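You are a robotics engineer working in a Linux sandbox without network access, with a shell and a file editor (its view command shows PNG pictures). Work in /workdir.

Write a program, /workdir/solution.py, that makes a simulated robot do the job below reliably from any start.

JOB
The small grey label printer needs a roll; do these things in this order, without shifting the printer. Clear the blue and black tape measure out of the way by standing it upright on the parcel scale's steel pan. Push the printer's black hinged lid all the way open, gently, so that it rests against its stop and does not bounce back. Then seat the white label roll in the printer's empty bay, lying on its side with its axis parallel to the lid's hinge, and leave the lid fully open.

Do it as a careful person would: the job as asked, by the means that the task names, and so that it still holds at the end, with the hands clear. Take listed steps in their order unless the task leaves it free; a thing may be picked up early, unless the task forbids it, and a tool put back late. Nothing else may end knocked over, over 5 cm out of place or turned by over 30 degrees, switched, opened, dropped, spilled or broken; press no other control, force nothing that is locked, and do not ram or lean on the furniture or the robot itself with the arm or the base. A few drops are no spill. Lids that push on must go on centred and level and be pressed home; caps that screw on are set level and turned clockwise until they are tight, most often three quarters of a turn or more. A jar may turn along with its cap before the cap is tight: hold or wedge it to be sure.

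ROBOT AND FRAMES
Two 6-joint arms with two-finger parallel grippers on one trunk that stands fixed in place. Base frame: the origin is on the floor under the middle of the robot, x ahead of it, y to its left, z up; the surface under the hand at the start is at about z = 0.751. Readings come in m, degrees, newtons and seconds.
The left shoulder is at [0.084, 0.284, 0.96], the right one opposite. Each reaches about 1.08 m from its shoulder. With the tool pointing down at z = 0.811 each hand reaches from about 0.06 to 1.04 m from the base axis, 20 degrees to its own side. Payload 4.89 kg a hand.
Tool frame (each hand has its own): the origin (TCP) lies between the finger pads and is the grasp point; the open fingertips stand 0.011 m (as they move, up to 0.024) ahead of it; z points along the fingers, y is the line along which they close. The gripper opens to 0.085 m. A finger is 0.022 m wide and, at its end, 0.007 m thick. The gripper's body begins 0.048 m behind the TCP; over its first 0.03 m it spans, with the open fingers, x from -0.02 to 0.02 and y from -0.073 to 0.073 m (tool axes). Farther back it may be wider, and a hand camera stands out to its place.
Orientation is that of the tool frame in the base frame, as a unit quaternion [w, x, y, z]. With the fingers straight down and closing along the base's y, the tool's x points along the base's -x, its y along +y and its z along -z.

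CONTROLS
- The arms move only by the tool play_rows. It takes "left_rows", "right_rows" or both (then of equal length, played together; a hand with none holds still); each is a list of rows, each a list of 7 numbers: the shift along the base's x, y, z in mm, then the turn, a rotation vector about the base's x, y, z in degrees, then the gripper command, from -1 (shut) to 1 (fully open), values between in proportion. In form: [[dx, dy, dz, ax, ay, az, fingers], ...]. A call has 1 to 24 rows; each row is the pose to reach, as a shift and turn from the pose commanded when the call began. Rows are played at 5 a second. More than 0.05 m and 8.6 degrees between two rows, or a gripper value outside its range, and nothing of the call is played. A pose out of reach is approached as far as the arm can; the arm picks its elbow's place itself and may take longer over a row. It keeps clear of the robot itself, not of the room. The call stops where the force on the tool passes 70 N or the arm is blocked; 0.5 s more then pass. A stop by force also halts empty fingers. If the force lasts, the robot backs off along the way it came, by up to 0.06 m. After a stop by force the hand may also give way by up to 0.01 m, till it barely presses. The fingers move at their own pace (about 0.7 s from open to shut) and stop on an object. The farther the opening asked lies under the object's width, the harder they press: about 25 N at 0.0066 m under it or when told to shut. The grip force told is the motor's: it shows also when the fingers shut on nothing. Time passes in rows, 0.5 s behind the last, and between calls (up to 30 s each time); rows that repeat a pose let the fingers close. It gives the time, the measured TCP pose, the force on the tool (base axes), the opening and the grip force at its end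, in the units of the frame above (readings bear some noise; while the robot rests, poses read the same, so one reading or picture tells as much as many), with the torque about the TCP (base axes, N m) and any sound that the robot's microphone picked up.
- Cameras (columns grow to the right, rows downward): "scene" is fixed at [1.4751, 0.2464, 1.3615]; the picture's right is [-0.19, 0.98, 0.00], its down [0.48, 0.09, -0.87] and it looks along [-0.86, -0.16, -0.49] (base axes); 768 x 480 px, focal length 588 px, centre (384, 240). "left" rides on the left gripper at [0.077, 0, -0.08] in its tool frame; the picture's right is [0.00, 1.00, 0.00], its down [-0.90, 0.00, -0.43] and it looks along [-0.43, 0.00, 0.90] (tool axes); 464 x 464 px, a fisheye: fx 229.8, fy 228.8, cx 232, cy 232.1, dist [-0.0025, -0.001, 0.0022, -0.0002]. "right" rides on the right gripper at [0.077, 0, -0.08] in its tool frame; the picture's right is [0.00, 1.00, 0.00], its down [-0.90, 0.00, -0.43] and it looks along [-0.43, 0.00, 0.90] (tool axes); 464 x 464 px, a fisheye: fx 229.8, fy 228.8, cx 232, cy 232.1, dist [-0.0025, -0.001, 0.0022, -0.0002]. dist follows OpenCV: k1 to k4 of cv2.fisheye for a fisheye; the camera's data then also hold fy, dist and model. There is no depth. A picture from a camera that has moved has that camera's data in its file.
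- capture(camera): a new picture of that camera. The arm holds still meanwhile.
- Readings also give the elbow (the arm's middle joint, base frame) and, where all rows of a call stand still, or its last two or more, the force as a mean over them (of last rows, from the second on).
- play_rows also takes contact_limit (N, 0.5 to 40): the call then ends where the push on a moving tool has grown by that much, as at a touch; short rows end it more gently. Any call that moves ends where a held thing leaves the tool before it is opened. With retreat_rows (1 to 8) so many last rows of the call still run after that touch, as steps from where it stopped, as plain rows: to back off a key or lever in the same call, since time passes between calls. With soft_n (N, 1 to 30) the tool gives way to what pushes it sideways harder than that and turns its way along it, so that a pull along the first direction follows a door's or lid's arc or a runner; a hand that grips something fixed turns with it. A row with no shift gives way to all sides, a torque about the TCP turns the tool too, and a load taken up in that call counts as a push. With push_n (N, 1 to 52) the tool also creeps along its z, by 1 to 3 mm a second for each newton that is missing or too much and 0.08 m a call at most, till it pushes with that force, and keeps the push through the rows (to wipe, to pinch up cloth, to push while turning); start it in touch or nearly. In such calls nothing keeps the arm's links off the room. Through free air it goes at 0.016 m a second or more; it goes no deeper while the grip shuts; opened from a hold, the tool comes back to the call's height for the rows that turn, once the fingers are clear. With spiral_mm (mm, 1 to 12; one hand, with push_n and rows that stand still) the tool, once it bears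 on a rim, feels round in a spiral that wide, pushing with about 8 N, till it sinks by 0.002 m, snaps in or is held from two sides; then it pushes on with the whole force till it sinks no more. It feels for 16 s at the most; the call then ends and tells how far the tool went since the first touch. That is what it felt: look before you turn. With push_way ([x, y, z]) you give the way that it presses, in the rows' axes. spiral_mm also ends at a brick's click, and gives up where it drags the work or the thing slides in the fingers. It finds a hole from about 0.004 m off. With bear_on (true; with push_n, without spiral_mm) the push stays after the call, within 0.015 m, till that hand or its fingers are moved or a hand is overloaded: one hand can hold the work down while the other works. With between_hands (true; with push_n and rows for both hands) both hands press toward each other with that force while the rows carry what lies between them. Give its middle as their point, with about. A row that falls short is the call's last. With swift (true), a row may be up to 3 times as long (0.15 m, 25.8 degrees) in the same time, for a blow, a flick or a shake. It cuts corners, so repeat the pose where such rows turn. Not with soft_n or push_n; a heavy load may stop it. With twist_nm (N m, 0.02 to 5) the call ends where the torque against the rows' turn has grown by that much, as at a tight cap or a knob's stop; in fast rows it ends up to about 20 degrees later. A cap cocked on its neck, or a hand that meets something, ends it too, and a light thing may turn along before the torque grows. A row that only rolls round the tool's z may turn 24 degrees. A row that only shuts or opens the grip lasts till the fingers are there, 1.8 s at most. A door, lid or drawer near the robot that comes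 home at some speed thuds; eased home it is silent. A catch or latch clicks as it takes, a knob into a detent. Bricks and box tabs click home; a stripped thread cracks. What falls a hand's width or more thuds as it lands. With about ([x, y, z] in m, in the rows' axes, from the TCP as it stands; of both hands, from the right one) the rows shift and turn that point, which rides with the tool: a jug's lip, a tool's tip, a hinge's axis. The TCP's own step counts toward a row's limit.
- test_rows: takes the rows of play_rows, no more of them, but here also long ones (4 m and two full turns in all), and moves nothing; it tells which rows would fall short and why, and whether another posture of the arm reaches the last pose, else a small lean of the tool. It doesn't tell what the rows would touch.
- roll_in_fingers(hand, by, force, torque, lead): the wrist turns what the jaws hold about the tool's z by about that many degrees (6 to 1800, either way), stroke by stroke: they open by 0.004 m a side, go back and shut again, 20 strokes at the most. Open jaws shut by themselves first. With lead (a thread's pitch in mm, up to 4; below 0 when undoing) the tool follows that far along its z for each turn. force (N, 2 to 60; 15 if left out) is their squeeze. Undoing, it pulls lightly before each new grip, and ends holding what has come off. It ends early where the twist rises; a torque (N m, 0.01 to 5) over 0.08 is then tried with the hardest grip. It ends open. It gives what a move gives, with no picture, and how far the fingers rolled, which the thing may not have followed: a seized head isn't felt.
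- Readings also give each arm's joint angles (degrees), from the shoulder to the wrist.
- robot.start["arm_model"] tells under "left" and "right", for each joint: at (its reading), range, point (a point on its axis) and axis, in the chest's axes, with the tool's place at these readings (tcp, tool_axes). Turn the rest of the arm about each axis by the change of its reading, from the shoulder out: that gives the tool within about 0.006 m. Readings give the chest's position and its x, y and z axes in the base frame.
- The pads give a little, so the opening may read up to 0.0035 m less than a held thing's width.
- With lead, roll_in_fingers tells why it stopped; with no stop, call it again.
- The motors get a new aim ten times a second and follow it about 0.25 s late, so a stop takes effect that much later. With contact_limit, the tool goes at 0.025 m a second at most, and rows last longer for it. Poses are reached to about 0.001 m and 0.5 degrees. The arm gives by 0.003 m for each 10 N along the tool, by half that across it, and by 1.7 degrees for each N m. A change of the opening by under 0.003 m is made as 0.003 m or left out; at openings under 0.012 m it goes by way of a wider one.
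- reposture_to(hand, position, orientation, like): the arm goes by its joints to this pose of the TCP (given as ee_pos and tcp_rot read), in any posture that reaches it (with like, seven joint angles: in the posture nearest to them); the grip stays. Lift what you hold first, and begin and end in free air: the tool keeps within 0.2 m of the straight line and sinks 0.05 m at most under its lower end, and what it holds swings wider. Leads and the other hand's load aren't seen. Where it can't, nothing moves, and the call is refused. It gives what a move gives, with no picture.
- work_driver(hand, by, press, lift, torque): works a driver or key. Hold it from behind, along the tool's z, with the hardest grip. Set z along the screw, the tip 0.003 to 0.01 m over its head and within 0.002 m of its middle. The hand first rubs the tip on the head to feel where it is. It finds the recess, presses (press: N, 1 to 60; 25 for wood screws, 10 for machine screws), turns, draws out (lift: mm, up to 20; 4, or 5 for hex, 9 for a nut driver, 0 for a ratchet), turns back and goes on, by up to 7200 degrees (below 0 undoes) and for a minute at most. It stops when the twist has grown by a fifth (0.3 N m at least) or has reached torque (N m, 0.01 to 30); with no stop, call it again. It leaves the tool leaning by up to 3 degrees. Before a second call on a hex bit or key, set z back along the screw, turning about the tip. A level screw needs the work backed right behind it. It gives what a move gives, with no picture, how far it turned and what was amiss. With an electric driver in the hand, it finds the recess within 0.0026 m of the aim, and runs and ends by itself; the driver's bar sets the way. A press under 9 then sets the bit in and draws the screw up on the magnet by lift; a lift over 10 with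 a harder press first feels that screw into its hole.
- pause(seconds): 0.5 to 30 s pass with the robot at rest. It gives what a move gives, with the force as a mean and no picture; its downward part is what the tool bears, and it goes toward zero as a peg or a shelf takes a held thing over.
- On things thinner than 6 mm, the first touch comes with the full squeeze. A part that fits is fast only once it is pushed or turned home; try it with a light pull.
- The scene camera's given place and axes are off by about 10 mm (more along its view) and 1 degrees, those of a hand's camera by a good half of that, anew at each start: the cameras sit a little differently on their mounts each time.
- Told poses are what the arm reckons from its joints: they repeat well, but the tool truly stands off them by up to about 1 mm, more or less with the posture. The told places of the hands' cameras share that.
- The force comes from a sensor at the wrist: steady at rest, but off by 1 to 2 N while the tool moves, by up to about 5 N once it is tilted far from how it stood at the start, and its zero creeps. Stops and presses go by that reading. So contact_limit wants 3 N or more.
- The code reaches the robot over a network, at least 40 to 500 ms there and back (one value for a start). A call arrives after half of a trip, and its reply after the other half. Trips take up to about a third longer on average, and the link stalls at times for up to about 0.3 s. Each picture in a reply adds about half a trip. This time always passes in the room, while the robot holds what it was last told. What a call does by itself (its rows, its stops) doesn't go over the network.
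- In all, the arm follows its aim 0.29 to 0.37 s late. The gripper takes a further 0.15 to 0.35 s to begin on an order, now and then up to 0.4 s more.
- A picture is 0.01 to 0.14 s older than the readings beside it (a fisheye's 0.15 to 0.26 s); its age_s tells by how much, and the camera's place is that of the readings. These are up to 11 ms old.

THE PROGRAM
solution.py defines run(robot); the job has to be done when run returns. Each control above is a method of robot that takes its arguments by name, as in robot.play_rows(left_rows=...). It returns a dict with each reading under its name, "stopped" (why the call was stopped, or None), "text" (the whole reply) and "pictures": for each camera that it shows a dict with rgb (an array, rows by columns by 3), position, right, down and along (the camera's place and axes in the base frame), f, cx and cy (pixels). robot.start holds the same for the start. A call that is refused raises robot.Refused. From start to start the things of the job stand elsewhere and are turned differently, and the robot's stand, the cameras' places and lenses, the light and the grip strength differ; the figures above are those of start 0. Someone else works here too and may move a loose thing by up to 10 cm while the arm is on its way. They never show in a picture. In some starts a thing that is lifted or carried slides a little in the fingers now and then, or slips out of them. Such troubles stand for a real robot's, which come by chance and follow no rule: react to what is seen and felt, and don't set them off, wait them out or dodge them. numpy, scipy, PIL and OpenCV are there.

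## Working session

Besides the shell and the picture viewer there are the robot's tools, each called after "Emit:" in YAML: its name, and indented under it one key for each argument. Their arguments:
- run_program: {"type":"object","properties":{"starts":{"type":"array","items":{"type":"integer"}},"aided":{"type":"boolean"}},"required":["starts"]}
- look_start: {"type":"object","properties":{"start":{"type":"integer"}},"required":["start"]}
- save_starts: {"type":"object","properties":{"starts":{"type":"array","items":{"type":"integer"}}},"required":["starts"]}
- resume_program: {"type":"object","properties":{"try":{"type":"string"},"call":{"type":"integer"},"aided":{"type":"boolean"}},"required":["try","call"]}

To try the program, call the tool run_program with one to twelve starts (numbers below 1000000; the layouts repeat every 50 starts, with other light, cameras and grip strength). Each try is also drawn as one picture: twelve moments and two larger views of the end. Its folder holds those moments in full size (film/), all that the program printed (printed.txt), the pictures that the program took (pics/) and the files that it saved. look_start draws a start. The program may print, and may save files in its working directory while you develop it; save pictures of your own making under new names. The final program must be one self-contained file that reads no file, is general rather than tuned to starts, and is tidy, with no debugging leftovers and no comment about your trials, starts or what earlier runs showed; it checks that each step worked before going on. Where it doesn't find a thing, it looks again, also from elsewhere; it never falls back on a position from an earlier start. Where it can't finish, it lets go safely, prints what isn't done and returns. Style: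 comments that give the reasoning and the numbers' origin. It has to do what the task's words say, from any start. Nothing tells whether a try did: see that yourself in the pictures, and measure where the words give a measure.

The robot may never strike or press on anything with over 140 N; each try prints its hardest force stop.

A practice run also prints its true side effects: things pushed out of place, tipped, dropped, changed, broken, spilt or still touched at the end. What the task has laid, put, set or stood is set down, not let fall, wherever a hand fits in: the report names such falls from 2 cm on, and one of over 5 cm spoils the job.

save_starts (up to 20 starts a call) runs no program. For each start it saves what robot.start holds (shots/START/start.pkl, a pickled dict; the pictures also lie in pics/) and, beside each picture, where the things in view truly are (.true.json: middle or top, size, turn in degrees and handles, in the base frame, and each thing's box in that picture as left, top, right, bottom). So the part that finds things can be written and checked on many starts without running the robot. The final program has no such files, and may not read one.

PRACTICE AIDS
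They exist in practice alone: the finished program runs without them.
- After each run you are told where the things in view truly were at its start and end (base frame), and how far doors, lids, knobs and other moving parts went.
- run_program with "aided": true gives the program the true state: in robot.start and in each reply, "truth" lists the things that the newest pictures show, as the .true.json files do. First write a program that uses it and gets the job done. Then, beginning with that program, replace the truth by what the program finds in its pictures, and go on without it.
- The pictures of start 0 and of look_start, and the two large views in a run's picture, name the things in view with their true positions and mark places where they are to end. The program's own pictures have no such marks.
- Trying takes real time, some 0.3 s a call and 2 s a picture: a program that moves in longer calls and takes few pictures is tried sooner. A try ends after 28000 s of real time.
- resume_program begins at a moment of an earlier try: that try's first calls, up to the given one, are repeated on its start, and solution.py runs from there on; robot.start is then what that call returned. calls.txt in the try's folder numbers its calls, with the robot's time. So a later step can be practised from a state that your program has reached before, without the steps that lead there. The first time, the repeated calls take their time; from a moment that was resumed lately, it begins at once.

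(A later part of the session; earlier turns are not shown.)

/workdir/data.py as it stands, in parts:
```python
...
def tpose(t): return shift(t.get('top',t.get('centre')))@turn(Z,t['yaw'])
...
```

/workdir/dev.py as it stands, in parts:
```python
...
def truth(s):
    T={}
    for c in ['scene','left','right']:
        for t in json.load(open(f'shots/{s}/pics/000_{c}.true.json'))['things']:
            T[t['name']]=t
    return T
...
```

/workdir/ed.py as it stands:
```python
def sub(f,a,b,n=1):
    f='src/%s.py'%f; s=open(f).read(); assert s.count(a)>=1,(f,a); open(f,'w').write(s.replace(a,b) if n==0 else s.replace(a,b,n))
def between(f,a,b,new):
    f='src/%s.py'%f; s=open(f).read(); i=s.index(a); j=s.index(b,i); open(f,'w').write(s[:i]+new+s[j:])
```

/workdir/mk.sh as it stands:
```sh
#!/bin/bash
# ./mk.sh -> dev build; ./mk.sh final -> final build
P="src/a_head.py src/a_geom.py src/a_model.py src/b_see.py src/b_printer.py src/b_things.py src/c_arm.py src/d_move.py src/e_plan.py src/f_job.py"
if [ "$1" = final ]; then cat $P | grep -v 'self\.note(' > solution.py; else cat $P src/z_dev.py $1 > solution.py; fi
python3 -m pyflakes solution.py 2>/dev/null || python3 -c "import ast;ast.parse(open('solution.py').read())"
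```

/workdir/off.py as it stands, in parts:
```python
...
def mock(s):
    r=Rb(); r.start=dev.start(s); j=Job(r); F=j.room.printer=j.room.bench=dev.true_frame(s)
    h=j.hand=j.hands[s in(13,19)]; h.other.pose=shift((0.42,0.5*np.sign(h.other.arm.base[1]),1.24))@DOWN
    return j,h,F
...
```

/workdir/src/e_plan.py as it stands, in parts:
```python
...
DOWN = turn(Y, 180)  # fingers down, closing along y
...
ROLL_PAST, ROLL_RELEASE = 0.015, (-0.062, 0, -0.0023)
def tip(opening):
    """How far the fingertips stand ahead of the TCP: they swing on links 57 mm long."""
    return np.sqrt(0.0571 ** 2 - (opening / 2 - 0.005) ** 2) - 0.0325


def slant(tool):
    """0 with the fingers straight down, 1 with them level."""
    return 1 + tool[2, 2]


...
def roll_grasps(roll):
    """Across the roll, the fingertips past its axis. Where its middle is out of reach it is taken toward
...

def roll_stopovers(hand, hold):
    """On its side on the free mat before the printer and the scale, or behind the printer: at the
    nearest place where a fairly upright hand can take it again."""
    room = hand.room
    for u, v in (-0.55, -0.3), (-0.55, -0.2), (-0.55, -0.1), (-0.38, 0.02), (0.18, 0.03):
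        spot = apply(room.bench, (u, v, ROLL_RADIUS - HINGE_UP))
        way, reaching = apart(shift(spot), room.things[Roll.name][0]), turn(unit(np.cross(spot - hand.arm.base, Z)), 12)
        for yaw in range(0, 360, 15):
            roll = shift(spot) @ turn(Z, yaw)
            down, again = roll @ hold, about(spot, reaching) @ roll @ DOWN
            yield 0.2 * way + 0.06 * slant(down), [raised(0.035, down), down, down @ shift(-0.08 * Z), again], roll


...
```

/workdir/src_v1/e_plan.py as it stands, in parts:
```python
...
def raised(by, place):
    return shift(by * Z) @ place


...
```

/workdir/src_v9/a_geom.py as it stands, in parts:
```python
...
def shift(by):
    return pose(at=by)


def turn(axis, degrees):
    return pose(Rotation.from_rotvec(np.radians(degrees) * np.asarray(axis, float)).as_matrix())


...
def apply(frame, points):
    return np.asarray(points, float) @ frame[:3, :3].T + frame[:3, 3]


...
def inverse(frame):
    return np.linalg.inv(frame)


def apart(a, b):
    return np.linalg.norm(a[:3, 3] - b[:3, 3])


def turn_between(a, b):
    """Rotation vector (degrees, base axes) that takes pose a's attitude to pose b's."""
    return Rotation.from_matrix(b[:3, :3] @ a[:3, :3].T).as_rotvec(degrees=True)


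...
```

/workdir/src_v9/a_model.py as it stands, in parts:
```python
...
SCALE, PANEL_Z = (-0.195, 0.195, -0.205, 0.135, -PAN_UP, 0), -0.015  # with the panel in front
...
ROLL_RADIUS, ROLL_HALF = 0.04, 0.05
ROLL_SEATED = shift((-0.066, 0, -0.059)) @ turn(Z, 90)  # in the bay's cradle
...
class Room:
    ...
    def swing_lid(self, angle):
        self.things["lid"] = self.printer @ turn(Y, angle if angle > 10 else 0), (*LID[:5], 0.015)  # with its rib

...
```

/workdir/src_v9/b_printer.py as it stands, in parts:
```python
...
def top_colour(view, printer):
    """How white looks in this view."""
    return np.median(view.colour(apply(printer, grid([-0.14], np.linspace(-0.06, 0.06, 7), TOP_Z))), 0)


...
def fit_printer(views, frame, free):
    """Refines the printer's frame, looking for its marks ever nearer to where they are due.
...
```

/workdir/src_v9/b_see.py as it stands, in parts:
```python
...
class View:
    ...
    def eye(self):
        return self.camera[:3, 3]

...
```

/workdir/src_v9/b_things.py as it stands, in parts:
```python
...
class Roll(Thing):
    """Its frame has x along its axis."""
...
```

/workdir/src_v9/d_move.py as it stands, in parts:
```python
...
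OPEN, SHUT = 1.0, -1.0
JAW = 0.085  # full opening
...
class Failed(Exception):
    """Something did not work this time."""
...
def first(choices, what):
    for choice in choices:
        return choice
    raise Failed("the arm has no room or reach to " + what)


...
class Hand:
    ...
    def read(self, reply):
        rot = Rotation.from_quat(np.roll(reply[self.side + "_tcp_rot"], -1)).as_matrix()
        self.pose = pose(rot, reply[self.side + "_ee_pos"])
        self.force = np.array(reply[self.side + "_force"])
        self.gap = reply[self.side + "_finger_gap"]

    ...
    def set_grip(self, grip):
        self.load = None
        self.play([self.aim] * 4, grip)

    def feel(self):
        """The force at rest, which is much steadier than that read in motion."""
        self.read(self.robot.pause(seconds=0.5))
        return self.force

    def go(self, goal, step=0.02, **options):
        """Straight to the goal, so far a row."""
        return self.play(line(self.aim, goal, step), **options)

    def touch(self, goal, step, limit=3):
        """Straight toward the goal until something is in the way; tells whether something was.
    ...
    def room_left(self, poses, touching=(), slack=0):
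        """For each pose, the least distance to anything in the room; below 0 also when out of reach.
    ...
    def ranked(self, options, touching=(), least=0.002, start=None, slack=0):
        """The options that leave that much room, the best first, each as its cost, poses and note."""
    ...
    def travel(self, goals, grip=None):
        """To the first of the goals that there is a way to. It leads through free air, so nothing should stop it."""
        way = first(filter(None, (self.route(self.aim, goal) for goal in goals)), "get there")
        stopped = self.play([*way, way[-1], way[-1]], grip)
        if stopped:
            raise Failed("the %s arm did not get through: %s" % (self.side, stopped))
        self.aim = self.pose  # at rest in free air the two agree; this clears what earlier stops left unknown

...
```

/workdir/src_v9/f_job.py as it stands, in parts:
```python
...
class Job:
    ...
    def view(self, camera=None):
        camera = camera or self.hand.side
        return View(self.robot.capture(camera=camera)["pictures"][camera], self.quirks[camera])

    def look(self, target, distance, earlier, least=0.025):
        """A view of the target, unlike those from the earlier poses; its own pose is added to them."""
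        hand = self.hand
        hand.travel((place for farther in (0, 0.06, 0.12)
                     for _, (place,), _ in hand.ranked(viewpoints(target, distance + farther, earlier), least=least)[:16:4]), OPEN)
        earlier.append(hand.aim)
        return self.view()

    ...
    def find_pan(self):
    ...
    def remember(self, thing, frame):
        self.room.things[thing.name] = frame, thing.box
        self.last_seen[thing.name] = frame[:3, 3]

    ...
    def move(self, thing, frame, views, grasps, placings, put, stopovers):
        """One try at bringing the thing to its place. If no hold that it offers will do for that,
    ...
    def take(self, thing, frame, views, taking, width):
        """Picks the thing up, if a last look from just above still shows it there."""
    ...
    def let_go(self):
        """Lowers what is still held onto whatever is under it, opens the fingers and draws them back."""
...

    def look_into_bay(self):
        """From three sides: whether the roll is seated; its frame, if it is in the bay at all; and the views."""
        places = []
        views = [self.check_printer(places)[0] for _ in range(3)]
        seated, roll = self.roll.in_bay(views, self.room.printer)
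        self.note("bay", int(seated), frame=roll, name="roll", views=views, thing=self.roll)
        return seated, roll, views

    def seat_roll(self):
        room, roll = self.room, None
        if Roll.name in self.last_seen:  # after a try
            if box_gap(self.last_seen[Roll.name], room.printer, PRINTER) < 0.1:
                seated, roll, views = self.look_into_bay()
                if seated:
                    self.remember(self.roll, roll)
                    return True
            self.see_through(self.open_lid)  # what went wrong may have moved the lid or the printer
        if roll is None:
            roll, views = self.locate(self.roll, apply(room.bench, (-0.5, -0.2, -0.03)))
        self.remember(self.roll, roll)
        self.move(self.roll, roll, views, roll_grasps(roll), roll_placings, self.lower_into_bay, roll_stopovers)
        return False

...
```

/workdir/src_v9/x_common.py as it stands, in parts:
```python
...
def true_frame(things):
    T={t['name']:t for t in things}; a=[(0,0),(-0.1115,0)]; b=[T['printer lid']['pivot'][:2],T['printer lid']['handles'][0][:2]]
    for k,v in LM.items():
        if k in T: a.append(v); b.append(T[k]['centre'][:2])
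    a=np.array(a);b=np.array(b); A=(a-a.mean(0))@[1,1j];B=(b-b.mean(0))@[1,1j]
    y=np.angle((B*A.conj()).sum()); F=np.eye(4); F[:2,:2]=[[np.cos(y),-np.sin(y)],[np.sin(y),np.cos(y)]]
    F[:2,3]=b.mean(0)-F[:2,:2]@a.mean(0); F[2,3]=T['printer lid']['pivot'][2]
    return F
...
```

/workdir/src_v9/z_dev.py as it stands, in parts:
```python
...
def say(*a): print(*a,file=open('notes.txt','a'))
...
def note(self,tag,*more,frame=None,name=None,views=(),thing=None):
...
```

```bash
cd /workdir && sed -n 72,125p src/f_job.py; cat src/x_common.py; cat t83.py; cat ed.py; cat src/a_geom.py
```

```text
            guess, merit = spot_printer(view)
            if not merit:  # glare can hide the keys
                continue
            views.append(view)
            room.printer, fitting = fit_printer(views, guess, slice(0, 10))
            room.bench = room.printer
            self.note("survey", fitting)
            if fitting > 260:  # of 60 marks a view
                white = np.median([top_colour(view, room.printer) for view in views], 0)
                views[0].quirks.white = white / white.mean()
                room.swing_lid(0)
                return
        raise Failed("the printer's outline does not fit its pictures")

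    def check_printer(self, earlier):
        """Looks whether the printer still stands where it did. Gives the view and the lid's angle."""
        room = self.room
        for _ in range(4):
            view = self.look(apply(room.printer, (-0.09, 0, 0.02)), 0.17, earlier)
            for guess in (room.printer, spot_printer(view, room.printer[2, 3])[0]):
                frame, fitting = (None, 0) if guess is None else fit_printer([view], guess, slice(7, 10))
                if fitting > 38:
                    if abs(apply(frame - room.printer, corners(LID))).max() > 0.0015:  # less is this one view's error
                        room.printer = frame
                    angle = lid_angle(view, frame)
                    room.swing_lid(angle)
                    self.note("check", fitting, angle)
                    return view, angle
        raise Failed("the printer's outline does not fit its pictures")

    def find_pan(self):
        room, places = self.room, []
        for u, v in ((-0.2, -0.33), (-0.3, -0.3), (-0.12, -0.3), (-0.2, -0.42), (-0.2, -0.2), (-0.35, -0.38), (-0.5, -0.3)):
            target = apply(room.bench, (u, v, PAN_UP - HINGE_UP))
            pan, merit = spot_pan(self.look(target, 0.27, places), target[2])
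            self.note("pan", merit, frame=pan, name="scale platter")
            if merit > max(0.58 - 0.02 * len(places), 0.45):  # the steel mirrors the room, which can blot out half its outline
                room.pan, room.things["scale"] = pan, (pan, SCALE)
                return
        raise Failed("the scale's pan is not to be seen")

    def locate(self, thing, likely):
        """The thing's frame, and three views that agree on it.

        Looks where it was last, or else at the likely place, and then all over the bench.
        """
        room, overviews = self.room, []
        last = self.last_seen.get(thing.name, likely)
        tour = apply(room.bench, [(u, v, -0.06) for u, v in TOUR])
        for target in (last, last, *tour) * 2:
            with contextlib.suppress(Failed):  # a place that the arm cannot look at is passed over
                views = [self.look(target, 0.22, overviews)]
                glimpse, places = thing.spot(views, room.floor, target, 0.35), overviews[-1:]
                self.note("glimpse", frame=glimpse, name=thing.name, views=views, thing=thing)

np.set_printoptions(precision=4,suppress=True,linewidth=200)
FIX=[('post',(-0.395,-0.36,0.224,0.252,-0.12,1.5)),('post',(-0.433,-0.395,0.209,0.267,0.232,0.32)),('carton',(0.06,0.30,-0.635,-0.165,-0.118,0.133)),
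 ('carton',(-0.34,0.03,-1.15,-0.56,-0.115,0.235)),('boxes',(-0.45,-0.36,-1.1,-0.484,-0.118,0.11)),('printer',(-0.215,0.005,-0.085,0.085,-0.115,0.014)),('socket',(-0.175,-0.065,0.215,0.31,-0.115,0.02)),('bench',(-0.78,0.42,-2,0.33,-0.2,-0.115))]
class Room:
    extra=[]
    def obstacles(self): return [(n,self.F,b) for n,b in FIX+self.extra]
LM={'tape measure':(-0.060,0),'bench lamp switch':(-0.4355,0.238),'print button':(-0.175,0.045),'printer switch':(-0.175,-0.045),'short carton flap':(-0.155,-0.596),'cleaning rag':(-0.56,0.121),'printer lid':(-0.0615,0)}
def true_frame(things):
    T={t['name']:t for t in things}; a=[(0,0),(-0.1115,0)]; b=[T['printer lid']['pivot'][:2],T['printer lid']['handles'][0][:2]]
    for k,v in LM.items():
        if k in T: a.append(v); b.append(T[k]['centre'][:2])
    a=np.array(a);b=np.array(b); A=(a-a.mean(0))@[1,1j];B=(b-b.mean(0))@[1,1j]
    y=np.angle((B*A.conj()).sum()); F=np.eye(4); F[:2,:2]=[[np.cos(y),-np.sin(y)],[np.sin(y),np.cos(y)]]
    F[:2,3]=b.mean(0)-F[:2,:2]@a.mean(0); F[2,3]=T['printer lid']['pivot'][2]
    return F
DOWN=turn(Y,180)
CAM=pose(np.array([[0,1,0],[-0.902,0,-0.4317],[-0.4317,0,0.902]]).T,(0.077,0,-0.08))
def setup(robot,F=None):
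    room=Room(); tr=robot.start.get('truth'); 
    room.F=true_frame(tr['things'] if isinstance(tr,dict) else tr) if F is None else F
    L,R=Hand(robot,'left',room),Hand(robot,'right',room); L.other=R;R.other=L
    return room,L,R
def rep(h,tag=''):
    P=inverse(h.room.F)@h.pose
    print(tag,'t',h.reply['time_s'],'stop',h.reply['stopped'],'pos',P[:3,3],'err',(h.pose-h.aim)[:3,3],turn_between(h.aim,h.pose).round(2),'F',h.force@h.room.F[:3,:3],'T',h.torque,'gap',h.gap,h.reply[h.side+'_finger_force'])
def lid(robot,cam='scene'):
    r=robot.capture(camera=cam); tr=r['truth']; tr=tr['things'] if isinstance(tr,dict) else tr
    print('    ',[(t['name'],t.get('now'),t.get('pivot',t.get('centre')),t.get('yaw')) for t in tr if t['name'] in('printer lid','tape measure','label roll')])
def tip(w): return 0.011+np.sqrt(0.0571**2-(w/2-0.005)**2)-0.0435
def go(h,G,step=0.02,touch=('printer','tape'),**k):
    w=line(h.aim,G,step); m=h.room_left(w,touch).min()
    assert m>-0.004,m
    return h.play(w,**k)
def ang(r):
    tr=r['truth']; tr=tr['things'] if isinstance(tr,dict) else tr
    return [t['now'] for t in tr if t['name']=='printer lid']
def extra(r): return [l for l in r['text'].split('\n') if not l.startswith(('left','right','chest','time'))]
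F39=np.array([[0.99979, 0.02052, 0.0, 0.94901], [-0.02052, 0.99979, 0.0, 0.2415], [0.0, 0.0, 1.0, 0.862], [0.0, 0.0, 0.0, 1.0]])
def thing(r,n):
    t=[t for t in r['truth'] if t['name']==n]; return t[0] if t else {}
F22=np.array([[0.995823, -0.091302, 0.0, 0.935847], [0.091302, 0.995823, 0.0, 0.321365], [0.0, 0.0, 1.0, 0.869], [0.0, 0.0, 0.0, 1.0]])
from t74 import *
def desc(j,roll):
    j.remember(j.roll,roll); G=list(roll_grasps(roll))
    for slack,pl in itertools.product((0,0.007),(roll_placings,roll_stopovers)):
        p=j.plan(j.roll,G,pl,slack)
        if p: break
    else:
        R=j.hand.room_left(np.array([g[1] for g in G]),['roll']).reshape(-1,3).min(1); g=G[R.argmax()]
        return '-'+why(j.hand,g[1],['roll'])[0]
    H=inverse(roll)@p[0][1]; t=apply(H,tip(0.08)*Z); past=np.hypot(*t[1:])/np.hypot(*H[1:3,2]); al=abs(t[0]-past*H[0,2])
    return ('Uu' if pl is roll_placings else 'Ss')[slack>0]+'a%.0fp%.0fl%.0ft%.0f'%(1000*al,1000*past,np.degrees(np.arcsin(abs(H[0,2]))),np.degrees(np.arccos(-p[0][1][2,2])))
if __name__=='__main__':
    j,h,F=mock(19); T=dev.truth(19); room=j.room; print(h.arm.limits.tolist(),h.arm.upper,h.arm.fore,h.arm.wrist,h.arm.hand)
    h.pose=h.aim=shift((0.5,-0.2,1.15))@DOWN
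    room.pan=tpose(T['scale platter']); room.things['scale']=room.pan,SCALE; room.swing_lid(100)
    for yaw in (0,30,60,90,120,150):
        row=[]; t0=time.time()
        for x in np.arange(1.04,1.15,0.02):
            roll=shift((x,-0.2,0))@turn(Z,yaw); roll[2,3]=room.floor(roll[:3,3])+0.04
            row.append(desc(j,roll))
        print(yaw,*['%-16s'%r for r in row],round(time.time()-t0))
def sub(f,a,b,n=1):
    f='src/%s.py'%f; s=open(f).read(); assert s.count(a)>=1,(f,a); open(f,'w').write(s.replace(a,b) if n==0 else s.replace(a,b,n))
def between(f,a,b,new):
    f='src/%s.py'%f; s=open(f).read(); i=s.index(a); j=s.index(b,i); open(f,'w').write(s[:i]+new+s[j:])
import contextlib
import functools
import itertools

import cv2
import numpy as np
from scipy import ndimage, optimize
from scipy.spatial.transform import Rotation

X, Y, Z = np.eye(3)


# ---------------------------------------------------------------- geometry

def unit(v):
    return v / np.maximum(np.linalg.norm(v, axis=-1, keepdims=True), 1e-12)


def pose(rot=np.eye(3), at=(0, 0, 0)):
    out = np.eye(4)
    out[:3, :3], out[:3, 3] = rot, at
    return out


def shift(by):
    return pose(at=by)


def turn(axis, degrees):
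    return pose(Rotation.from_rotvec(np.radians(degrees) * np.asarray(axis, float)).as_matrix())


def raised(by, place):
    return shift(by * Z) @ place


def about(point, rotation):
    return shift(point) @ rotation @ shift(-np.asarray(point))


def apply(frame, points):
    return np.asarray(points, float) @ frame[:3, :3].T + frame[:3, 3]


def placed(frames, points):
    """The points in each of many frames."""
    return points @ frames[:, :3, :3].transpose(0, 2, 1) + frames[:, None, :3, 3]


def inverse(frame):
    return np.linalg.inv(frame)


def apart(a, b):
    return np.linalg.norm(a[:3, 3] - b[:3, 3])


def turn_between(a, b):
    """Rotation vector (degrees, base axes) that takes pose a's attitude to pose b's."""
    return Rotation.from_matrix(b[:3, :3] @ a[:3, :3].T).as_rotvec(degrees=True)


def line(a, b, step=0.04, step_turn=7.0):
    """Poses on the straight way from a (left out) to b."""
    by, rot = b[:3, 3] - a[:3, 3], turn_between(a, b)
    n = int(max(np.linalg.norm(by) / step, np.linalg.norm(rot) / step_turn)) + 1
    return [pose((turn(rot, k / n) @ a)[:3, :3], a[:3, 3] + by * k / n) for k in range(1, n + 1)]


def box_gap(points, frame, box):
    """Distance of points from a box (x0, x1, y0, y1, z0, z1) in that frame; below 0 inside."""
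    local = (points - frame[:3, 3]) @ frame[:3, :3]
    out = np.maximum(np.array(box[0::2]) - local, local - np.array(box[1::2]))
    return np.linalg.norm(np.maximum(out, 0), axis=-1) + np.minimum(out.max(-1), 0)
```

```bash
cd /workdir && cp src_v9/c_arm.py src_v9/e_plan.py src/ && cat > e_tmp.py <<'E'
from ed import *
sub('e_plan','''def roll_stopovers(hand, hold):''','''def roll_levellings(printer, roll):
    """A roll that sticks between the side guides with one end up is pinched by that end, as deep as the gripper
    fits, lifted free and turned until its underside passes between them. Up to 18 degrees off level, it then slides home."""
    middle, axis = apply(inverse(printer), roll[:3, 3]), np.sign(roll[2, 0]) * roll[:3, 0] @ printer[:3, :3]
    side, yaw, tilt = np.sign(axis[1]), np.degrees(np.arctan(-axis[0] / axis[1])), np.degrees(np.arcsin(axis[2]))
    askew = printer @ shift(middle) @ turn(Z, yaw) @ turn(X, side * tilt)
    u, v, z = middle + 0.04 * axis + 0.002 * X  # the front finger has the less room
    for flip, lean, front, rest in itertools.product((90, 270), range(-20, 21, 10), (7, 11, 15), (8, 16)):
        tips = u, v, max(z - ROLL_PAST, -0.014 + 0.0004 * abs(lean) + 0.0008 * (front - 7))
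        grasp = printer @ shift(tips) @ turn(Z, yaw) @ turn(X, lean) @ turn(Y, -front) @ turn(Z, flip) @ DOWN @ shift(-tip(JAW) * Z)
        level = printer @ shift((u, 0, -0.05)) @ turn(X, side * rest) @ shift(ROLL_RADIUS * Z) @ inverse(askew) @ grasp
        yield 5 * tips[2] + 0.1 * slant(level), [grasp @ shift(-0.07 * Z), grasp, raised(0.02, grasp), level, level @ shift(-0.08 * Z)], None


def roll_stopovers(hand, hold):''')
sub('f_job','''    def look_into_bay(self):''','''    def level_roll(self, roll, views):
        hand = self.hand
        ways = hand.ranked(roll_levellings(self.room.printer, roll), (Roll.name, "printer", "lid"))
        _, (*taking, level, away), _ = first(ways, "level the roll in the bay")
        try:
            self.take(self.roll, roll, views, np.array(taking), 2 * ROLL_RADIUS)
            hand.touch(level, 0.004, 5)
            self.note("level", apart(hand.pose, level))
            hand.set_grip(OPEN)
            hand.touch(away, 0.005, 6)
        finally:
            self.let_go()

    def look_into_bay(self):''')
sub('f_job','''        self.move(self.roll, roll, views, roll_grasps(roll), roll_placings, self.lower_into_bay, roll_stopovers)
''','''        off_seat = inverse(room.printer @ ROLL_SEATED) @ roll
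        if apart(off_seat, np.eye(4)) < 0.045 and abs(off_seat[1, 0]) < 0.3 * abs(off_seat[0, 0]):  # in the bay, along the hinge
            self.level_roll(roll, views)
        else:
            self.move(self.roll, roll, views, roll_grasps(roll), roll_placings, self.lower_into_bay, roll_stopovers)
''')
E
python3 e_tmp.py; cat > src/x12.py <<'E'

def resumed(self):
    s=self.robot; room=self.room
    self.hand=self.hands[0]
    self.view('scene'); room.printer=room.bench=s.F
    room.swing_lid(100); self.stop_felt=self.lid_touched=True
    views,places=[],[]
    for aside,d in ((0,0.15),(-0.07,0.13),(0.07,0.13),(0,0.13),(0,0.17)):
        views.append(self.look(apply(room.printer,(-0.16,aside,0)),d,places))
    room.printer,fit=fit_printer(views,s.F,slice(0,10)); room.bench=room.printer; self.note('survey',fit)
    white=np.median([top_colour(v,room.printer) for v in views],0); views[0].quirks.white=white/white.mean()
    self.find_pan()
    self.last_seen[Roll.name]=(room.printer@ROLL_SEATED)[:3,3]
    for k in range(4):
        try:
            if self.seat_roll(): break
        except Failed as e: self.note('TROUBLE %s'%e)
    self.note('end')
Job.run=resumed
E
cat > t94.py <<'E'
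from t83 import *
def one(s):
    j,h,F=mock(s); T=dev.truth(s); room=j.room
    h.pose=h.aim=shift((0.5,0.2*np.sign(h.arm.base[1]),1.15))@DOWN
    room.pan=tpose(T['scale platter']); room.things['scale']=room.pan,SCALE; room.swing_lid(100)
    out=[s]
    for tilt in (37,-37):
        roll=F@shift((-0.066,0,-0.033))@turn(Z,90)@turn(Y,tilt); j.remember(j.roll,roll)
        r=h.ranked(roll_levellings(F,roll),('roll','printer','lid'))
        if not r: out.append('NONE'); continue
        P=inverse(F)@r[0][1]
        out.append('%d:%s>%s'%(len(r),np.degrees(np.arcsin(P[1][:2,2])).round(),np.degrees(np.arcsin(P[3][:2,2])).round()))
    return out
with Pool(2) as p:
    for l in p.imap(one,(0,1,2,4,5,7,10,13,14,18,19,24,27,31,34,35)): print(*l)
E
./mk.sh && python3 t94.py && ./mk.sh src/x12.py
```

```text
0 32:[7. 0.]>[ 7. 21.] NONE
1 48:[7. 0.]>[ 7. 21.] NONE
2 34:[7. 0.]>[ 7. 21.] NONE
4 NONE NONE
5 2:[15.  0.]>[15. 20.] NONE
7 30:[11. -0.]>[11. 21.] NONE
10 8:[11.  0.]>[11. 21.] NONE
13 26:[ 7. -0.]>[ 7. 21.] 60:[ 7. -0.]>[  7. -21.]
14 26:[11. -0.]>[11. 21.] NONE
18 8:[11.  0.]>[11. 21.] NONE
19 18:[  7. -10.]>[ 7. 11.] 60:[ 7. -0.]>[  7. -21.]
24 22:[11. 10.]>[11. 30.] NONE
27 14:[11. 10.]>[11. 30.] NONE
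31 14:[11. 10.]>[11. 30.] NONE
34 2:[15. -0.]>[15. 20.] NONE
35 NONE NONE
```

```bash
cd /workdir && grep -n "def why" -A14 t7*.py | head -20; cat > t95.py <<'E'
from t83 import *
def one(s):
    j,h,F=mock(s); T=dev.truth(s); room=j.room
    h.pose=h.aim=shift((0.5,0.2*np.sign(h.arm.base[1]),1.15))@DOWN
    room.pan=tpose(T['scale platter']); room.things['scale']=room.pan,SCALE; room.swing_lid(100)
    for tilt in (37,-37):
        roll=F@shift((-0.066,0,-0.033))@turn(Z,90)@turn(Y,tilt); j.remember(j.roll,roll)
        G=list(roll_levellings(F,roll)); R=h.room_left(np.array([g[1] for g in G]),('roll','printer','lid')).reshape(-1,5)
        k=R.min(1).argmax(); P=inverse(F)@G[k][1]
        print(s,tilt,R[k].round(3),np.degrees(np.arcsin(P[1][:2,2])).round(),np.degrees(np.arcsin(P[3][:2,2])).round(),why(h,G[k][1],('roll','printer','lid')))
for s in (0,1,4,5,35): one(s)
E
python3 t95.py
```

```text
0 37 [0.073 0.051 0.052 0.046 0.046] [15. 19.] [15. 39.] ['46 joint p4', '50 printer:ball12 p3']
0 -37 [ 0.049  0.026  0.03  -0.017  0.002] [11. 20.] [11. -1.] ['-17 lamp switch:ball32 p3', '1 lamp post:ball34 p3']
1 37 [0.082 0.054 0.06  0.048 0.048] [11. 20.] [11. 40.] ['48 joint p3', '51 printer:ball12 p3']
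1 -37 [ 0.058  0.033  0.037 -0.002  0.013] [ 7. 20.] [ 7. -1.] ['-2 lamp switch:ball33 p3', '13 lamp post:ball35 p4']
4 37 [-0.012 -0.012 -0.012 -0.012 -0.012] [ 7. 10.] [ 7. 39.] ['-12 joint p0', '0 lamp switch:ball28 p0']
4 -37 [ 0.012 -0.004 -0.004 -0.048 -0.03 ] [15. 19.] [15. -1.] ['-48 lamp switch:ball33 p3', '-30 lamp post:ball35 p3']
5 37 [0.017 0.015 0.015 0.021 0.003] [15.  0.] [15. 20.] ['3 joint p4', '15 lamp switch:ball32 p1']
5 -37 [ 0.043  0.026  0.026 -0.025 -0.024] [15. 19.] [15. -1.] ['-25 lamp switch:ball33 p3', '-7 lamp post:ball39 p4']
35 37 [0.034 0.032 0.032 0.016 0.001] [15. -0.] [15. 20.] ['1 joint p4', '32 lamp switch:ball33 p2']
35 -37 [ 0.047  0.041  0.044 -0.009 -0.01 ] [15. 19.] [15. -1.] ['-10 lamp switch:ball35 p4', '-0 lamp post:ball40 p4']
```

```bash
cd /workdir && cat > src/x13.py <<'E'

def resumed(self):
    s=self.robot; room=self.room
    hand=self.hand=self.hands[0]
    self.view('scene'); room.printer=room.bench=s.F
    room.swing_lid(100); self.stop_felt=self.lid_touched=True
    F=true_frame(s.T,False); c=apply(inverse(F),s.T['label roll']['centre']); say(c, inverse(F)@s.F)
    for front,lean in ((7,10),(11,10),(7,20),(11,20),(15,20),(7,30),(11,30)):
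      for du in (0,0.002):
        G=F@shift((c[0]+du,0.033,-0.008))@turn(X,lean)@turn(Y,-front)
        opts=[(0,[g@shift(-0.05*Z),g],None) for flip in (90,270) for g in [G@turn(Z,flip)@DOWN@shift((0.02-tip(JAW))*Z)]]
        r=hand.ranked(opts,('printer','lid'))
        if not r: say(front,lean,'none'); continue
        near,g=r[0][1]
        if apart(hand.pose,near)>0.04 or np.linalg.norm(turn_between(hand.pose,near))>30:
            hand.go(raised(0.03,hand.aim)); hand.travel([near@shift(-0.04*Z)],OPEN)
        hand.go(near); f0=hand.feel(); t0=np.array(s.calls[-1][3]['left_ft_torque'])
        hand.touch(g,0.004,4); f=hand.feel()-f0; t=np.array(s.calls[-1][3]['left_ft_torque'])-t0
        say(front,lean,du,'past %.1f'%(1000*(0.02+(inverse(g)@hand.pose)[2,3])),'tips',apply(inverse(F)@hand.pose,tip(JAW)*Z),'F',(f@F[:3,:3]).round(1),'T',(t@F[:3,:3]).round(2))
        hand.go(near)
    self.view('scene'); say(apply(inverse(F),s.T['label roll']['centre'])); self.note('end')
Job.run=resumed
E
./mk.sh src/x13.py
```

```text
(no output)
```

Emit:
resume_program:
  try: "046_start44"
  call: 156
  aided: true

```text
start 44: the program ran to its end; ended at 532 s after 92 calls; force stops 0; side effects: none; picture: runs/048_start44/film.png
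truly, at the start (base frame, m): tape measure middle [0.915, 0.144, 0.898], turned -95.0 degrees; scale platter top [0.835, -0.243, 0.802], turned -98.0 degrees; printer lid middle [0.913, 0.145, 0.859], turned to -0.0 degrees (shut 0.0, open 100.0); label roll middle [0.392, -0.007, 0.781], turned -18.0 degrees; bench lamp switch middle [0.563, 0.414, 1.134], turned to 8.0 degrees (shut -8.0, open 8.0); cleaning rag middle [0.428, 0.31, 0.742], its own corners [[0.293, 0.368, 0.742], [0.294, 0.365, 0.743], [0.554, 0.377, 0.743], [0.554, 0.379, 0.742]], 52% lying open; print button middle [0.805, 0.2, 0.868], slid to -0.0 (shut 0.0, open 0.003); daylight lamp box middle [0.523, -0.363, 0.854], turned -95.0 degrees; printer switch middle [0.797, 0.11, 0.868], turned to -8.0 degrees (shut -8.0, open 8.0)
truly, at the end (base frame, m): tape measure middle [0.784, -0.184, 0.835], turned 144.0 degrees; scale platter top [0.835, -0.243, 0.802], turned -98.0 degrees; printer lid middle [0.987, 0.139, 0.92], turned to 100.0 degrees (shut 0.0, open 100.0); label roll middle [0.91, 0.147, 0.826], turned -95.0 degrees; label printer middle [0.832, 0.152, 0.804], turned -95.0 degrees; print button middle [0.805, 0.2, 0.868], slid to -0.0 (shut 0.0, open 0.003); printer switch middle [0.797, 0.11, 0.868], turned to -8.0 degrees (shut -8.0, open 8.0); label printer cord middle [0.886, 0.297, 0.752]; label printer plug middle [0.877, 0.386, 0.814], turned -5.0 degrees; long carton flap middle [0.597, -0.69, 1.043], turned to 120.0 degrees (shut 0.0, open 120.0); daylight lamp box middle [0.509, -0.497, 0.854], turned -90.0 degrees; short carton flap middle [0.768, -0.44, 1.038], turned to 120.0 degrees (shut 0.0, open 120.0); daylight lamp box middle [0.5, -0.632, 0.854], turned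 -99.0 degrees; daylight lamp box middle [0.523, -0.363, 0.854], turned -95.0 degrees; parcel scale middle [0.805, -0.238, 0.773], turned -98.0 degrees
truly, parts that move: printer lid turns from 0 (shut) to 100 (open) degrees: -0 at the start, -0 to 100 on the way, 100 at the end; bench lamp switch turns from -8 (shut) to 8 (open) degrees: 8 at the start, 8 to 8 on the way, 8 at the end; print button slides from 0 (shut) to 3 (open) mm: -0 at the start, -0 to -0 on the way, -0 at the end; printer switch turns from -8 (shut) to 8 (open) degrees: -8 at the start, -8 to -8 on the way, -8 at the end; long carton flap turns from 0 (shut) to 120 (open) degrees: 120 at the start, 120 to 120 on the way, 120 at the end; short carton flap turns from 0 (shut) to 120 (open) degrees: 120 at the start, 120 to 120 on the way, 120 at the end; long carton flap turns from 0 (shut) to 120 (open) degrees: -0.2 at the start, -0.2 to -0.2 on the way, -0.2 at the end; long carton flap turns from 0 (shut) to 120 (open) degrees: 120 at the start, 120 to 120 on the way, 120 at the end
```

```bash
cd /workdir && cat runs/048*/notes.txt | cut -c1-200
```

```text
[-0.0665  0.0003 -0.033 ] [[1. 0. 0. 0.]
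 [0. 1. 0. 0.]
 [0. 0. 1. 0.]
 [0. 0. 0. 1.]]
7 10 0 past -17.1 tips [-0.0683  0.03    0.0088] F [-0.4 -0.2  0.9] T [0.05 0.05 0.02]
7 10 0.002 past -13.7 tips [-0.0654  0.0302  0.0054] F [2.1 0.7 0.3] T [-0.06 -0.01 -0.01]
11 10 0 past -21.2 tips [-0.0707  0.03    0.0126] F [-0.6 -0.2  0.5] T [ 0.01 -0.02 -0.03]
11 10 0.002 past -21.8 tips [-0.0687  0.0291  0.013 ] F [-0.5 -0.1  0.4] T [0.02 0.01 0.01]
7 20 0 past -19.1 tips [-0.0691  0.0268  0.0099] F [-0.3 -0.3  1.2] T [0.   0.06 0.01]
7 20 0.002 past -8.6 tips [-0.0652  0.0303  0.0002] F [ 3.4 -0.2  0.5] T [-0.02  0.05  0.04]
11 20 0 past -23.7 tips [-0.0715  0.0248  0.0137] F [-0.4 -0.1  0.9] T [-0.    0.05  0.  ]
11 20 0.002 past -23.8 tips [-0.0695  0.0249  0.0139] F [0.1 0.  0.7] T [-0.    0.05  0.02]
15 20 0 past -27.3 tips [-0.0738  0.0246  0.0169] F [-0.4  0.2  1.2] T [-0.02  0.06  0.  ]
15 20 0.002 past -27.9 tips [-0.0717  0.0238  0.0173] F [ 0.5 -0.1  1.2] T [-0.01  0.08  0.  ]
7 30 0 past -22.8 tips [-0.0698  0.0217  0.0115] F [ 0.3 -0.3  1.1] T [-0.03  0.06  0.04]
7 30 0.002 past -8.4 tips [-0.0646  0.0285 -0.0008] F [-0.4 -0.1  1.2] T [-0.04 -0.    0.07]
11 30 0 past -26.3 tips [-0.072   0.0202  0.0143] F [-0.5  0.1  1.6] T [-0.04  0.06 -0.03]
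11 30 0.002 past -26.9 tips [-0.0694  0.02    0.0151] F [0.4 0.  0.9] T [-0.01  0.06  0.01]
[-0.0656  0.0014 -0.033 ]
#92 0s end lid 100.0 [0. 0. 0.] [0. 0. 0.] F [-0.3 -2.1  0.2] gap 0.0846
```

```bash
cd /workdir && python3 - <<'E'
s=open('src/x13.py').read()
s=s.replace("((7,10),(11,10),(7,20),(11,20),(15,20),(7,30),(11,30))","((13,20),(13,30),(13,10),(9,20),(9,30),(9,10))").replace("for du in (0,0.002)","for du in (0.0065,0.0085)").replace("hand.touch(g,0.004,4)","hand.touch(g,0.004,6)")
s=s.replace("        hand.go(near)\n    self.view","        hand.go(near); self.view('scene'); say('      roll',apply(inverse(F),s.T['label roll']['centre']),s.T['label roll']['yaw'])\n    self.view")
open('src/x13.py','w').write(s)
E
./mk.sh src/x13.py
```

```text
(no output)
```

Emit:
resume_program:
  try: "046_start44"
  call: 156
  aided: true

```text
start 44: the program ran to its end; ended at 537 s after 94 calls; force stops 0; side effects: none; picture: runs/049_start44/film.png
truly, at the start (base frame, m): tape measure middle [0.915, 0.144, 0.898], turned -95.0 degrees; scale platter top [0.835, -0.243, 0.802], turned -98.0 degrees; printer lid middle [0.913, 0.145, 0.859], turned to -0.0 degrees (shut 0.0, open 100.0); label roll middle [0.392, -0.007, 0.781], turned -18.0 degrees; bench lamp switch middle [0.563, 0.414, 1.134], turned to 8.0 degrees (shut -8.0, open 8.0); cleaning rag middle [0.428, 0.31, 0.742], its own corners [[0.293, 0.368, 0.742], [0.294, 0.365, 0.743], [0.554, 0.377, 0.743], [0.554, 0.379, 0.742]], 52% lying open; print button middle [0.805, 0.2, 0.868], slid to -0.0 (shut 0.0, open 0.003); daylight lamp box middle [0.523, -0.363, 0.854], turned -95.0 degrees; printer switch middle [0.797, 0.11, 0.868], turned to -8.0 degrees (shut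 -8.0, open 8.0)
truly, at the end (base frame, m): tape measure middle [0.784, -0.184, 0.835], turned 144.0 degrees; scale platter top [0.835, -0.243, 0.802], turned -98.0 degrees; printer lid middle [0.987, 0.139, 0.92], turned to 100.0 degrees (shut 0.0, open 100.0); label roll middle [0.911, 0.149, 0.826], turned -98.0 degrees; print button middle [0.805, 0.2, 0.868], slid to -0.0 (shut 0.0, open 0.003); label printer middle [0.832, 0.152, 0.804], turned -95.0 degrees; printer switch middle [0.797, 0.11, 0.868], turned to -8.0 degrees (shut -8.0, open 8.0); label printer cord middle [0.886, 0.297, 0.752]; label printer plug middle [0.877, 0.386, 0.814], turned -5.0 degrees; long carton flap middle [0.597, -0.69, 1.043], turned to 120.0 degrees (shut 0.0, open 120.0); daylight lamp box middle [0.509, -0.497, 0.854], turned -90.0 degrees; short carton flap middle [0.768, -0.44, 1.038], turned to 120.0 degrees (shut 0.0, open 120.0); daylight lamp box middle [0.5, -0.632, 0.854], turned -99.0 degrees; daylight lamp box middle [0.523, -0.363, 0.854], turned -95.0 degrees; parcel scale middle [0.805, -0.238, 0.773], turned -98.0 degrees
truly, parts that move: printer lid turns from 0 (shut) to 100 (open) degrees: -0 at the start, -0 to 100 on the way, 100 at the end; bench lamp switch turns from -8 (shut) to 8 (open) degrees: 8 at the start, 8 to 8 on the way, 8 at the end; print button slides from 0 (shut) to 3 (open) mm: -0 at the start, -0 to -0 on the way, -0 at the end; printer switch turns from -8 (shut) to 8 (open) degrees: -8 at the start, -8 to -8 on the way, -8 at the end; long carton flap turns from 0 (shut) to 120 (open) degrees: 120 at the start, 120 to 120 on the way, 120 at the end; short carton flap turns from 0 (shut) to 120 (open) degrees: 120 at the start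, 120 to 120 on the way, 120 at the end; long carton flap turns from 0 (shut) to 120 (open) degrees: -0.2 at the start, -0.2 to -0.2 on the way, -0.2 at the end; long carton flap turns from 0 (shut) to 120 (open) degrees: 120 at the start, 120 to 120 on the way, 120 at the end
```

```bash
cd /workdir && tail -n +5 runs/049*/notes.txt | cut -c1-200
```

```text
13 20 0.0065 past 3.2 tips [-0.0587  0.0338 -0.0109] F [-0.5 -0.1  0.4] T [ 0.01 -0.04 -0.02]
      roll [-0.0626  0.0017 -0.033 ] -99.0
13 20 0.0085 past 3.3 tips [-0.0578  0.0346 -0.011 ] F [-3.8 -0.2  0.8] T [ 0.   -0.24 -0.14]
      roll [-0.0617  0.0028 -0.032 ] -100.0
13 30 0.0065 past -1.5 tips [-0.0597  0.0322 -0.0066] F [0.  0.8 0.4] T [-0.06  0.02 -0.01]
      roll [-0.0656  0.0014 -0.033 ] -95.0
13 30 0.0085 past -1.1 tips [-0.0589  0.0322 -0.0074] F [-1.   0.3 -0.1] T [-0.01 -0.08 -0.04]
      roll [-0.0628  0.0037 -0.033 ] -101.0
13 10 0.0065 past 6.4 tips [-0.0582  0.0338 -0.0141] F [1.9 1.7 0.7] T [-0.06  0.02 -0.07]
      roll [-0.0648  0.0035 -0.033 ] -98.0
13 10 0.0085 past 4.4 tips [-0.0578  0.0332 -0.0125] F [0.  0.  0.4] T [-0.    0.03  0.02]
      roll [-0.0617  0.0028 -0.032 ] -101.0
9 20 0.0065 past -8.4 tips [-0.0612  0.0303 -0.0001] F [-4.9  0.4  1.6] T [-0.01 -0.39 -0.08]
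      roll [-0.0637  0.0026 -0.033 ] -98.0
9 20 0.0085 past -14.1 tips [-0.0606  0.0277  0.0048] F [-5.2  0.   2. ] T [-0.05 -0.38 -0.14]
      roll [-0.0648  0.0035 -0.033 ] -98.0
9 30 0.0065 past -13.8 tips [-0.0622  0.026   0.0037] F [-4.9  0.3  2. ] T [-0.02 -0.3  -0.11]
      roll [-0.0648  0.0035 -0.033 ] -98.0
9 30 0.0085 past -19.7 tips [-0.0614  0.0231  0.0087] F [-3.   0.4  1.5] T [-0.04 -0.21 -0.06]
      roll [-0.0647  0.0025 -0.033 ] -98.0
9 10 0.0065 past -7.6 tips [-0.0614  0.0317 -0.0006] F [-3.   0.2  1.9] T [-0.   -0.19 -0.04]
      roll [-0.0648  0.0035 -0.033 ] -98.0
9 10 0.0085 past -11.6 tips [-0.0604  0.031   0.0032] F [-5.9  0.8  1.4] T [-0.1  -0.26 -0.07]
      roll [-0.0648  0.0035 -0.033 ] -98.0
[-0.0648  0.0035 -0.033 ]
#94 0s end lid 100.0 [1. 0. 0.] [0. 0. 0.] F [ 0.5 -0.9 -0.1] gap 0.0846
```

```bash
cd /workdir && cat > e_tmp.py <<'E'
from ed import *
between('e_plan','def roll_levellings','def roll_stopovers','''def roll_levellings(printer, roll):
    """A roll that sticks between the side guides with one end up is pinched by that end, lifted free and
    turned until its underside passes between them. From some 20 degrees off level it slides home.

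    By touch, the open gripper fits in only when it leans 14 degrees to the front, and the less deep the more it leans aside.
    """
    _, v, z = apply(inverse(printer), roll[:3, 3])
    tilt = np.degrees(np.arctan(roll[2, 0] / (roll[:3, 0] @ printer[:3, 1])))
    askew = shift((-0.059, v, z)) @ turn(X, tilt)
    end = apply(askew, np.sign(tilt) * (ROLL_HALF - 0.004) * Y)
    for flip, lean, rest in itertools.product((90, 270), range(-30, 31, 5), (10, 16, 22)):
        past = min(end[2] + 0.016 - 0.0003 * abs(lean), ROLL_PAST)
        grasp = shift(end - past * Z) @ turn(X, lean) @ turn(Y, -14) @ turn(Z, flip) @ DOWN @ shift(-tip(JAW) * Z)
        level = shift((end[0], 0, -0.048)) @ turn(X, np.sign(tilt) * rest) @ shift(ROLL_RADIUS * Z) @ inverse(askew) @ grasp
        poses = grasp @ shift(-0.07 * Z), grasp, raised(0.015, grasp), level, raised(0.06, level)
        yield 0.1 * slant(level) + 0.001 * rest - 5 * past, printer @ poses, None


''')
between('f_job','    def level_roll','    def look_into_bay','''    def level_roll(self, roll):
        hand = self.hand
        ways = hand.ranked(roll_levellings(self.room.printer, roll), (Roll.name, "printer", "lid"))
        _, (near, grasp, lifted, level, _), _ = first(ways, "level the roll in the bay")
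        hand.travel([near], OPEN)
        hand.touch(grasp, 0.004, 5)
        self.note("in", apart(hand.pose, grasp))
        if apart(hand.pose, grasp) > 0.005:
            hand.go(near)
            raise Failed("the fingers did not get round the roll")
        hand.set_grip(SHUT)
        for place in lifted, level:
            hand.touch(place, 0.004, 6)
            self.note("level", apart(hand.pose, place))
        hand.set_grip(OPEN)
        hand.go(raised(0.06, hand.aim), 0.01)

''')
sub('f_job','self.level_roll(roll, views)','self.level_roll(roll)')
E
python3 e_tmp.py; ./mk.sh && python3 t94.py && ./mk.sh src/x12.py
```

```text
0 48:[14.  0.]>[14. 26.] 6:[14. 29.]>[14. 15.]
1 54:[14.  0.]>[14. 26.] 12:[14. 24.]>[14. 10.]
2 48:[14.  0.]>[14. 26.] 6:[14. 29.]>[14. 15.]
4 NONE NONE
5 2:[14. -5.]>[14. 10.] 4:[14. 29.]>[14. 15.]
7 42:[14. -0.]>[14. 26.] 2:[14. 29.]>[14. 15.]
10 18:[14.  0.]>[14. 26.] 4:[14. 29.]>[14. 15.]
13 48:[14. -0.]>[14. 20.] 76:[14. -0.]>[ 14. -26.]
14 42:[14. -0.]>[14. 26.] 2:[14. 29.]>[14. 15.]
18 26:[14.  5.]>[14. 31.] 2:[14. 29.]>[14. 15.]
19 38:[14. -0.]>[14. 15.] 70:[14. -0.]>[ 14. -26.]
24 42:[14. -0.]>[14. 26.] 2:[14. 29.]>[14. 15.]
27 42:[14. 10.]>[14. 36.] NONE
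31 42:[14. -0.]>[14. 26.] 2:[14. 29.]>[14. 15.]
34 10:[14.  5.]>[14. 19.] 2:[14. 29.]>[14. 15.]
35 2:[14. -5.]>[14. 10.] 10:[14. 24.]>[14. 10.]
```

Emit:
resume_program:
  try: "046_start44"
  call: 156
  aided: true

```text
start 44: the program ran to its end; ended at 607 s after 72 calls; force stops 0; side effects: none; picture: runs/050_start44/film.png
truly, at the start (base frame, m): tape measure middle [0.915, 0.144, 0.898], turned -95.0 degrees; scale platter top [0.835, -0.243, 0.802], turned -98.0 degrees; printer lid middle [0.913, 0.145, 0.859], turned to -0.0 degrees (shut 0.0, open 100.0); label roll middle [0.392, -0.007, 0.781], turned -18.0 degrees; bench lamp switch middle [0.563, 0.414, 1.134], turned to 8.0 degrees (shut -8.0, open 8.0); cleaning rag middle [0.428, 0.31, 0.742], its own corners [[0.293, 0.368, 0.742], [0.294, 0.365, 0.743], [0.554, 0.377, 0.743], [0.554, 0.379, 0.742]], 52% lying open; print button middle [0.805, 0.2, 0.868], slid to -0.0 (shut 0.0, open 0.003); daylight lamp box middle [0.523, -0.363, 0.854], turned -95.0 degrees; printer switch middle [0.797, 0.11, 0.868], turned to -8.0 degrees (shut -8.0, open 8.0)
truly, at the end (base frame, m): tape measure middle [0.784, -0.184, 0.835], turned 144.0 degrees; scale platter top [0.835, -0.243, 0.802], turned -98.0 degrees; printer lid middle [0.987, 0.139, 0.92], turned to 100.0 degrees (shut 0.0, open 100.0); label roll middle [0.903, 0.133, 0.824], turned 22.0 degrees; printer switch middle [0.797, 0.11, 0.868], turned to -8.0 degrees (shut -8.0, open 8.0); print button middle [0.805, 0.2, 0.868], slid to -0.0 (shut 0.0, open 0.003); label printer middle [0.832, 0.152, 0.804], turned -95.0 degrees; label printer cord middle [0.886, 0.297, 0.752]; label printer plug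 middle [0.877, 0.386, 0.814], turned -5.0 degrees; long carton flap middle [0.597, -0.69, 1.043], turned to 120.0 degrees (shut 0.0, open 120.0); parcel scale middle [0.805, -0.238, 0.773], turned -98.0 degrees; daylight lamp box middle [0.509, -0.497, 0.854], turned -90.0 degrees; short carton flap middle [0.768, -0.44, 1.038], turned to 120.0 degrees (shut 0.0, open 120.0); daylight lamp box middle [0.5, -0.632, 0.854], turned -99.0 degrees; daylight lamp box middle [0.523, -0.363, 0.854], turned -95.0 degrees; long carton flap middle [1.06, -0.27, 0.989], turned to -0.2 degrees (shut 0.0, open 120.0)
truly, parts that move: printer lid turns from 0 (shut) to 100 (open) degrees: -0 at the start, -0 to 100 on the way, 100 at the end; bench lamp switch turns from -8 (shut) to 8 (open) degrees: 8 at the start, 8 to 8 on the way, 8 at the end; print button slides from 0 (shut) to 3 (open) mm: -0 at the start, -0 to -0 on the way, -0 at the end; printer switch turns from -8 (shut) to 8 (open) degrees: -8 at the start, -8 to -8 on the way, -8 at the end; long carton flap turns from 0 (shut) to 120 (open) degrees: 120 at the start, 120 to 120 on the way, 120 at the end; short carton flap turns from 0 (shut) to 120 (open) degrees: 120 at the start, 120 to 120 on the way, 120 at the end; long carton flap turns from 0 (shut) to 120 (open) degrees: -0.2 at the start, -0.2 to -0.2 on the way, -0.2 at the end; long carton flap turns from 0 (shut) to 120 (open) degrees: 120 at the start, 120 to 120 on the way, 120 at the end
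```

```bash
cd /workdir && cat runs/050*/notes.txt | cut -c1-170
```

```text
#13 0s survey err at rib [ 0.3 -0.8  1. ] -0.04 lid 100.0 292
#15 0s pan scal at [-0.112 -0.385 -0.057] up [0. 0. 1.] merit [] err [-7.4 -5.8  1. ] 2.0 tilt None 0.5478
#18 0s pan scal at [-0.104 -0.397 -0.057] up [0. 0. 1.] merit [] err [3.9 2.5 1. ] -2.0 tilt None 0.5448
#20 0s check err at rib [ 0.3 -0.8  1. ] -0.04 lid 100.0 59 100.5
#23 0s check err at rib [ 0.3 -0.8  1. ] -0.04 lid 100.0 60 100.5
#25 0s check err at rib [ 0.3 -0.8  1. ] -0.04 lid 100.0 59 100.5
#25 0s bay roll at [-0.068 -0.    -0.031] up [-1. -0. -1.] merit [1.78 0.86 1.7 ] err [ 1.3 -1.2  2.8] 1.1 tilt 89 0
#27 0s check err at rib [ 0.3 -0.8  1. ] -0.04 lid 100.0 60 101.0
#30 486s in lid 100.0 [0. 0. 0.] [0. 0. 0.] F [ 0.1 -2.4  3.2] gap 0.085 0.0014
#32 489s level lid 100.0 [0. 0. 0.] [0. 0. 0.] F [-0.1 -1.8 -2.1] gap 0.0819 0.0008
#34 492s level lid 100.0 [0. 0. 0.] [0. 0. 0.] F [-0.1 -1.6  0.5] gap 0.0815 0.0075
#38 0s check err at rib [ 0.3 -0.8  1. ] -0.04 lid 100.0 60 101.5
#41 0s check err at rib [ 0.3 -0.8  1. ] -0.04 lid 100.0 59 100.5
#43 0s check err at rib [ 0.3 -0.8  1. ] -0.04 lid 100.0 60 101.5
#43 0s bay roll at [-0.064 -0.013 -0.033] up [ 1. -0.  0.] merit [1.56 1.95 1.65] err [ 6.3 -3.8  3.3] -27.7 tilt 90 0
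#45 0s check err at rib [ 0.3 -0.8  1. ] -0.04 lid 100.0 58 101.5
#48 0s near roll at [-0.066 -0.012 -0.033] up [ 1. -0.  0.] merit [0.54] err [ 4.9 -2.7  2.9] -27.4 tilt 90
#48 0s TROUBLE the roll has moved lid 100.0 [0. 0. 0.] [0. 0. 0.] F [ 0.6 -1.2  1.6] gap 0.085
#50 0s check err at rib [ 0.3 -0.8  1. ] -0.04 lid 100.0 60 101.5
#53 0s check err at rib [ 0.3 -0.8  1. ] -0.04 lid 100.0 59 101.0
#55 0s check err at rib [ 0.3 -0.8  1. ] -0.04 lid 100.0 60 100.5
#55 0s bay roll at [-0.063 -0.013 -0.033] up [-1. -0.  0.] merit [1.47 2.   1.71] err [ 7.1 -4.3  3.2] -29.8 tilt 90 0
#57 0s check err at rib [ 0.3 -0.8  1. ] -0.04 lid 100.0 59 101.5
#60 0s near roll at [-0.063 -0.013 -0.033] up [-1. -0.  0.] merit [0.36] err [ 7.1 -4.3  3.5] -27.8 tilt 90
#60 0s TROUBLE the roll has moved lid 100.0 [0. 0. 0.] [0. 0. 0.] F [ 1.1 -1.3  1.4] gap 0.085
#62 0s check err at rib [ 0.3 -0.8  1. ] -0.04 lid 100.0 60 101.0
#65 0s check err at rib [ 0.3 -0.8  1. ] -0.04 lid 100.0 59 100.5
#67 0s check err at rib [ 0.3 -0.8  1. ] -0.04 lid 100.0 60 101.5
#67 0s bay roll at [-0.064 -0.013 -0.031] up [ 1. -0.  0.] merit [1.41 2.06 1.71] err [ 6.6 -4.2  4.6] -29.3 tilt 90 0
#69 0s check err at rib [ 0.3 -0.8  1. ] -0.04 lid 100.0 58 101.5
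#72 0s near roll at [-0.069 -0.013 -0.035] up [ 1. -0.  0.] merit [0.78] err [ 2.6 -1.7  1.4] -26.3 tilt 90
#72 0s TROUBLE the roll has moved lid 100.0 [0. 0. 0.] [0. 0. 0.] F [ 0.9 -1.2  1.6] gap 0.085
#72 0s end lid 100.0 [0. 0. 0.] [0. 0. 0.] F [ 0.9 -1.2  1.6] gap 0.085
```

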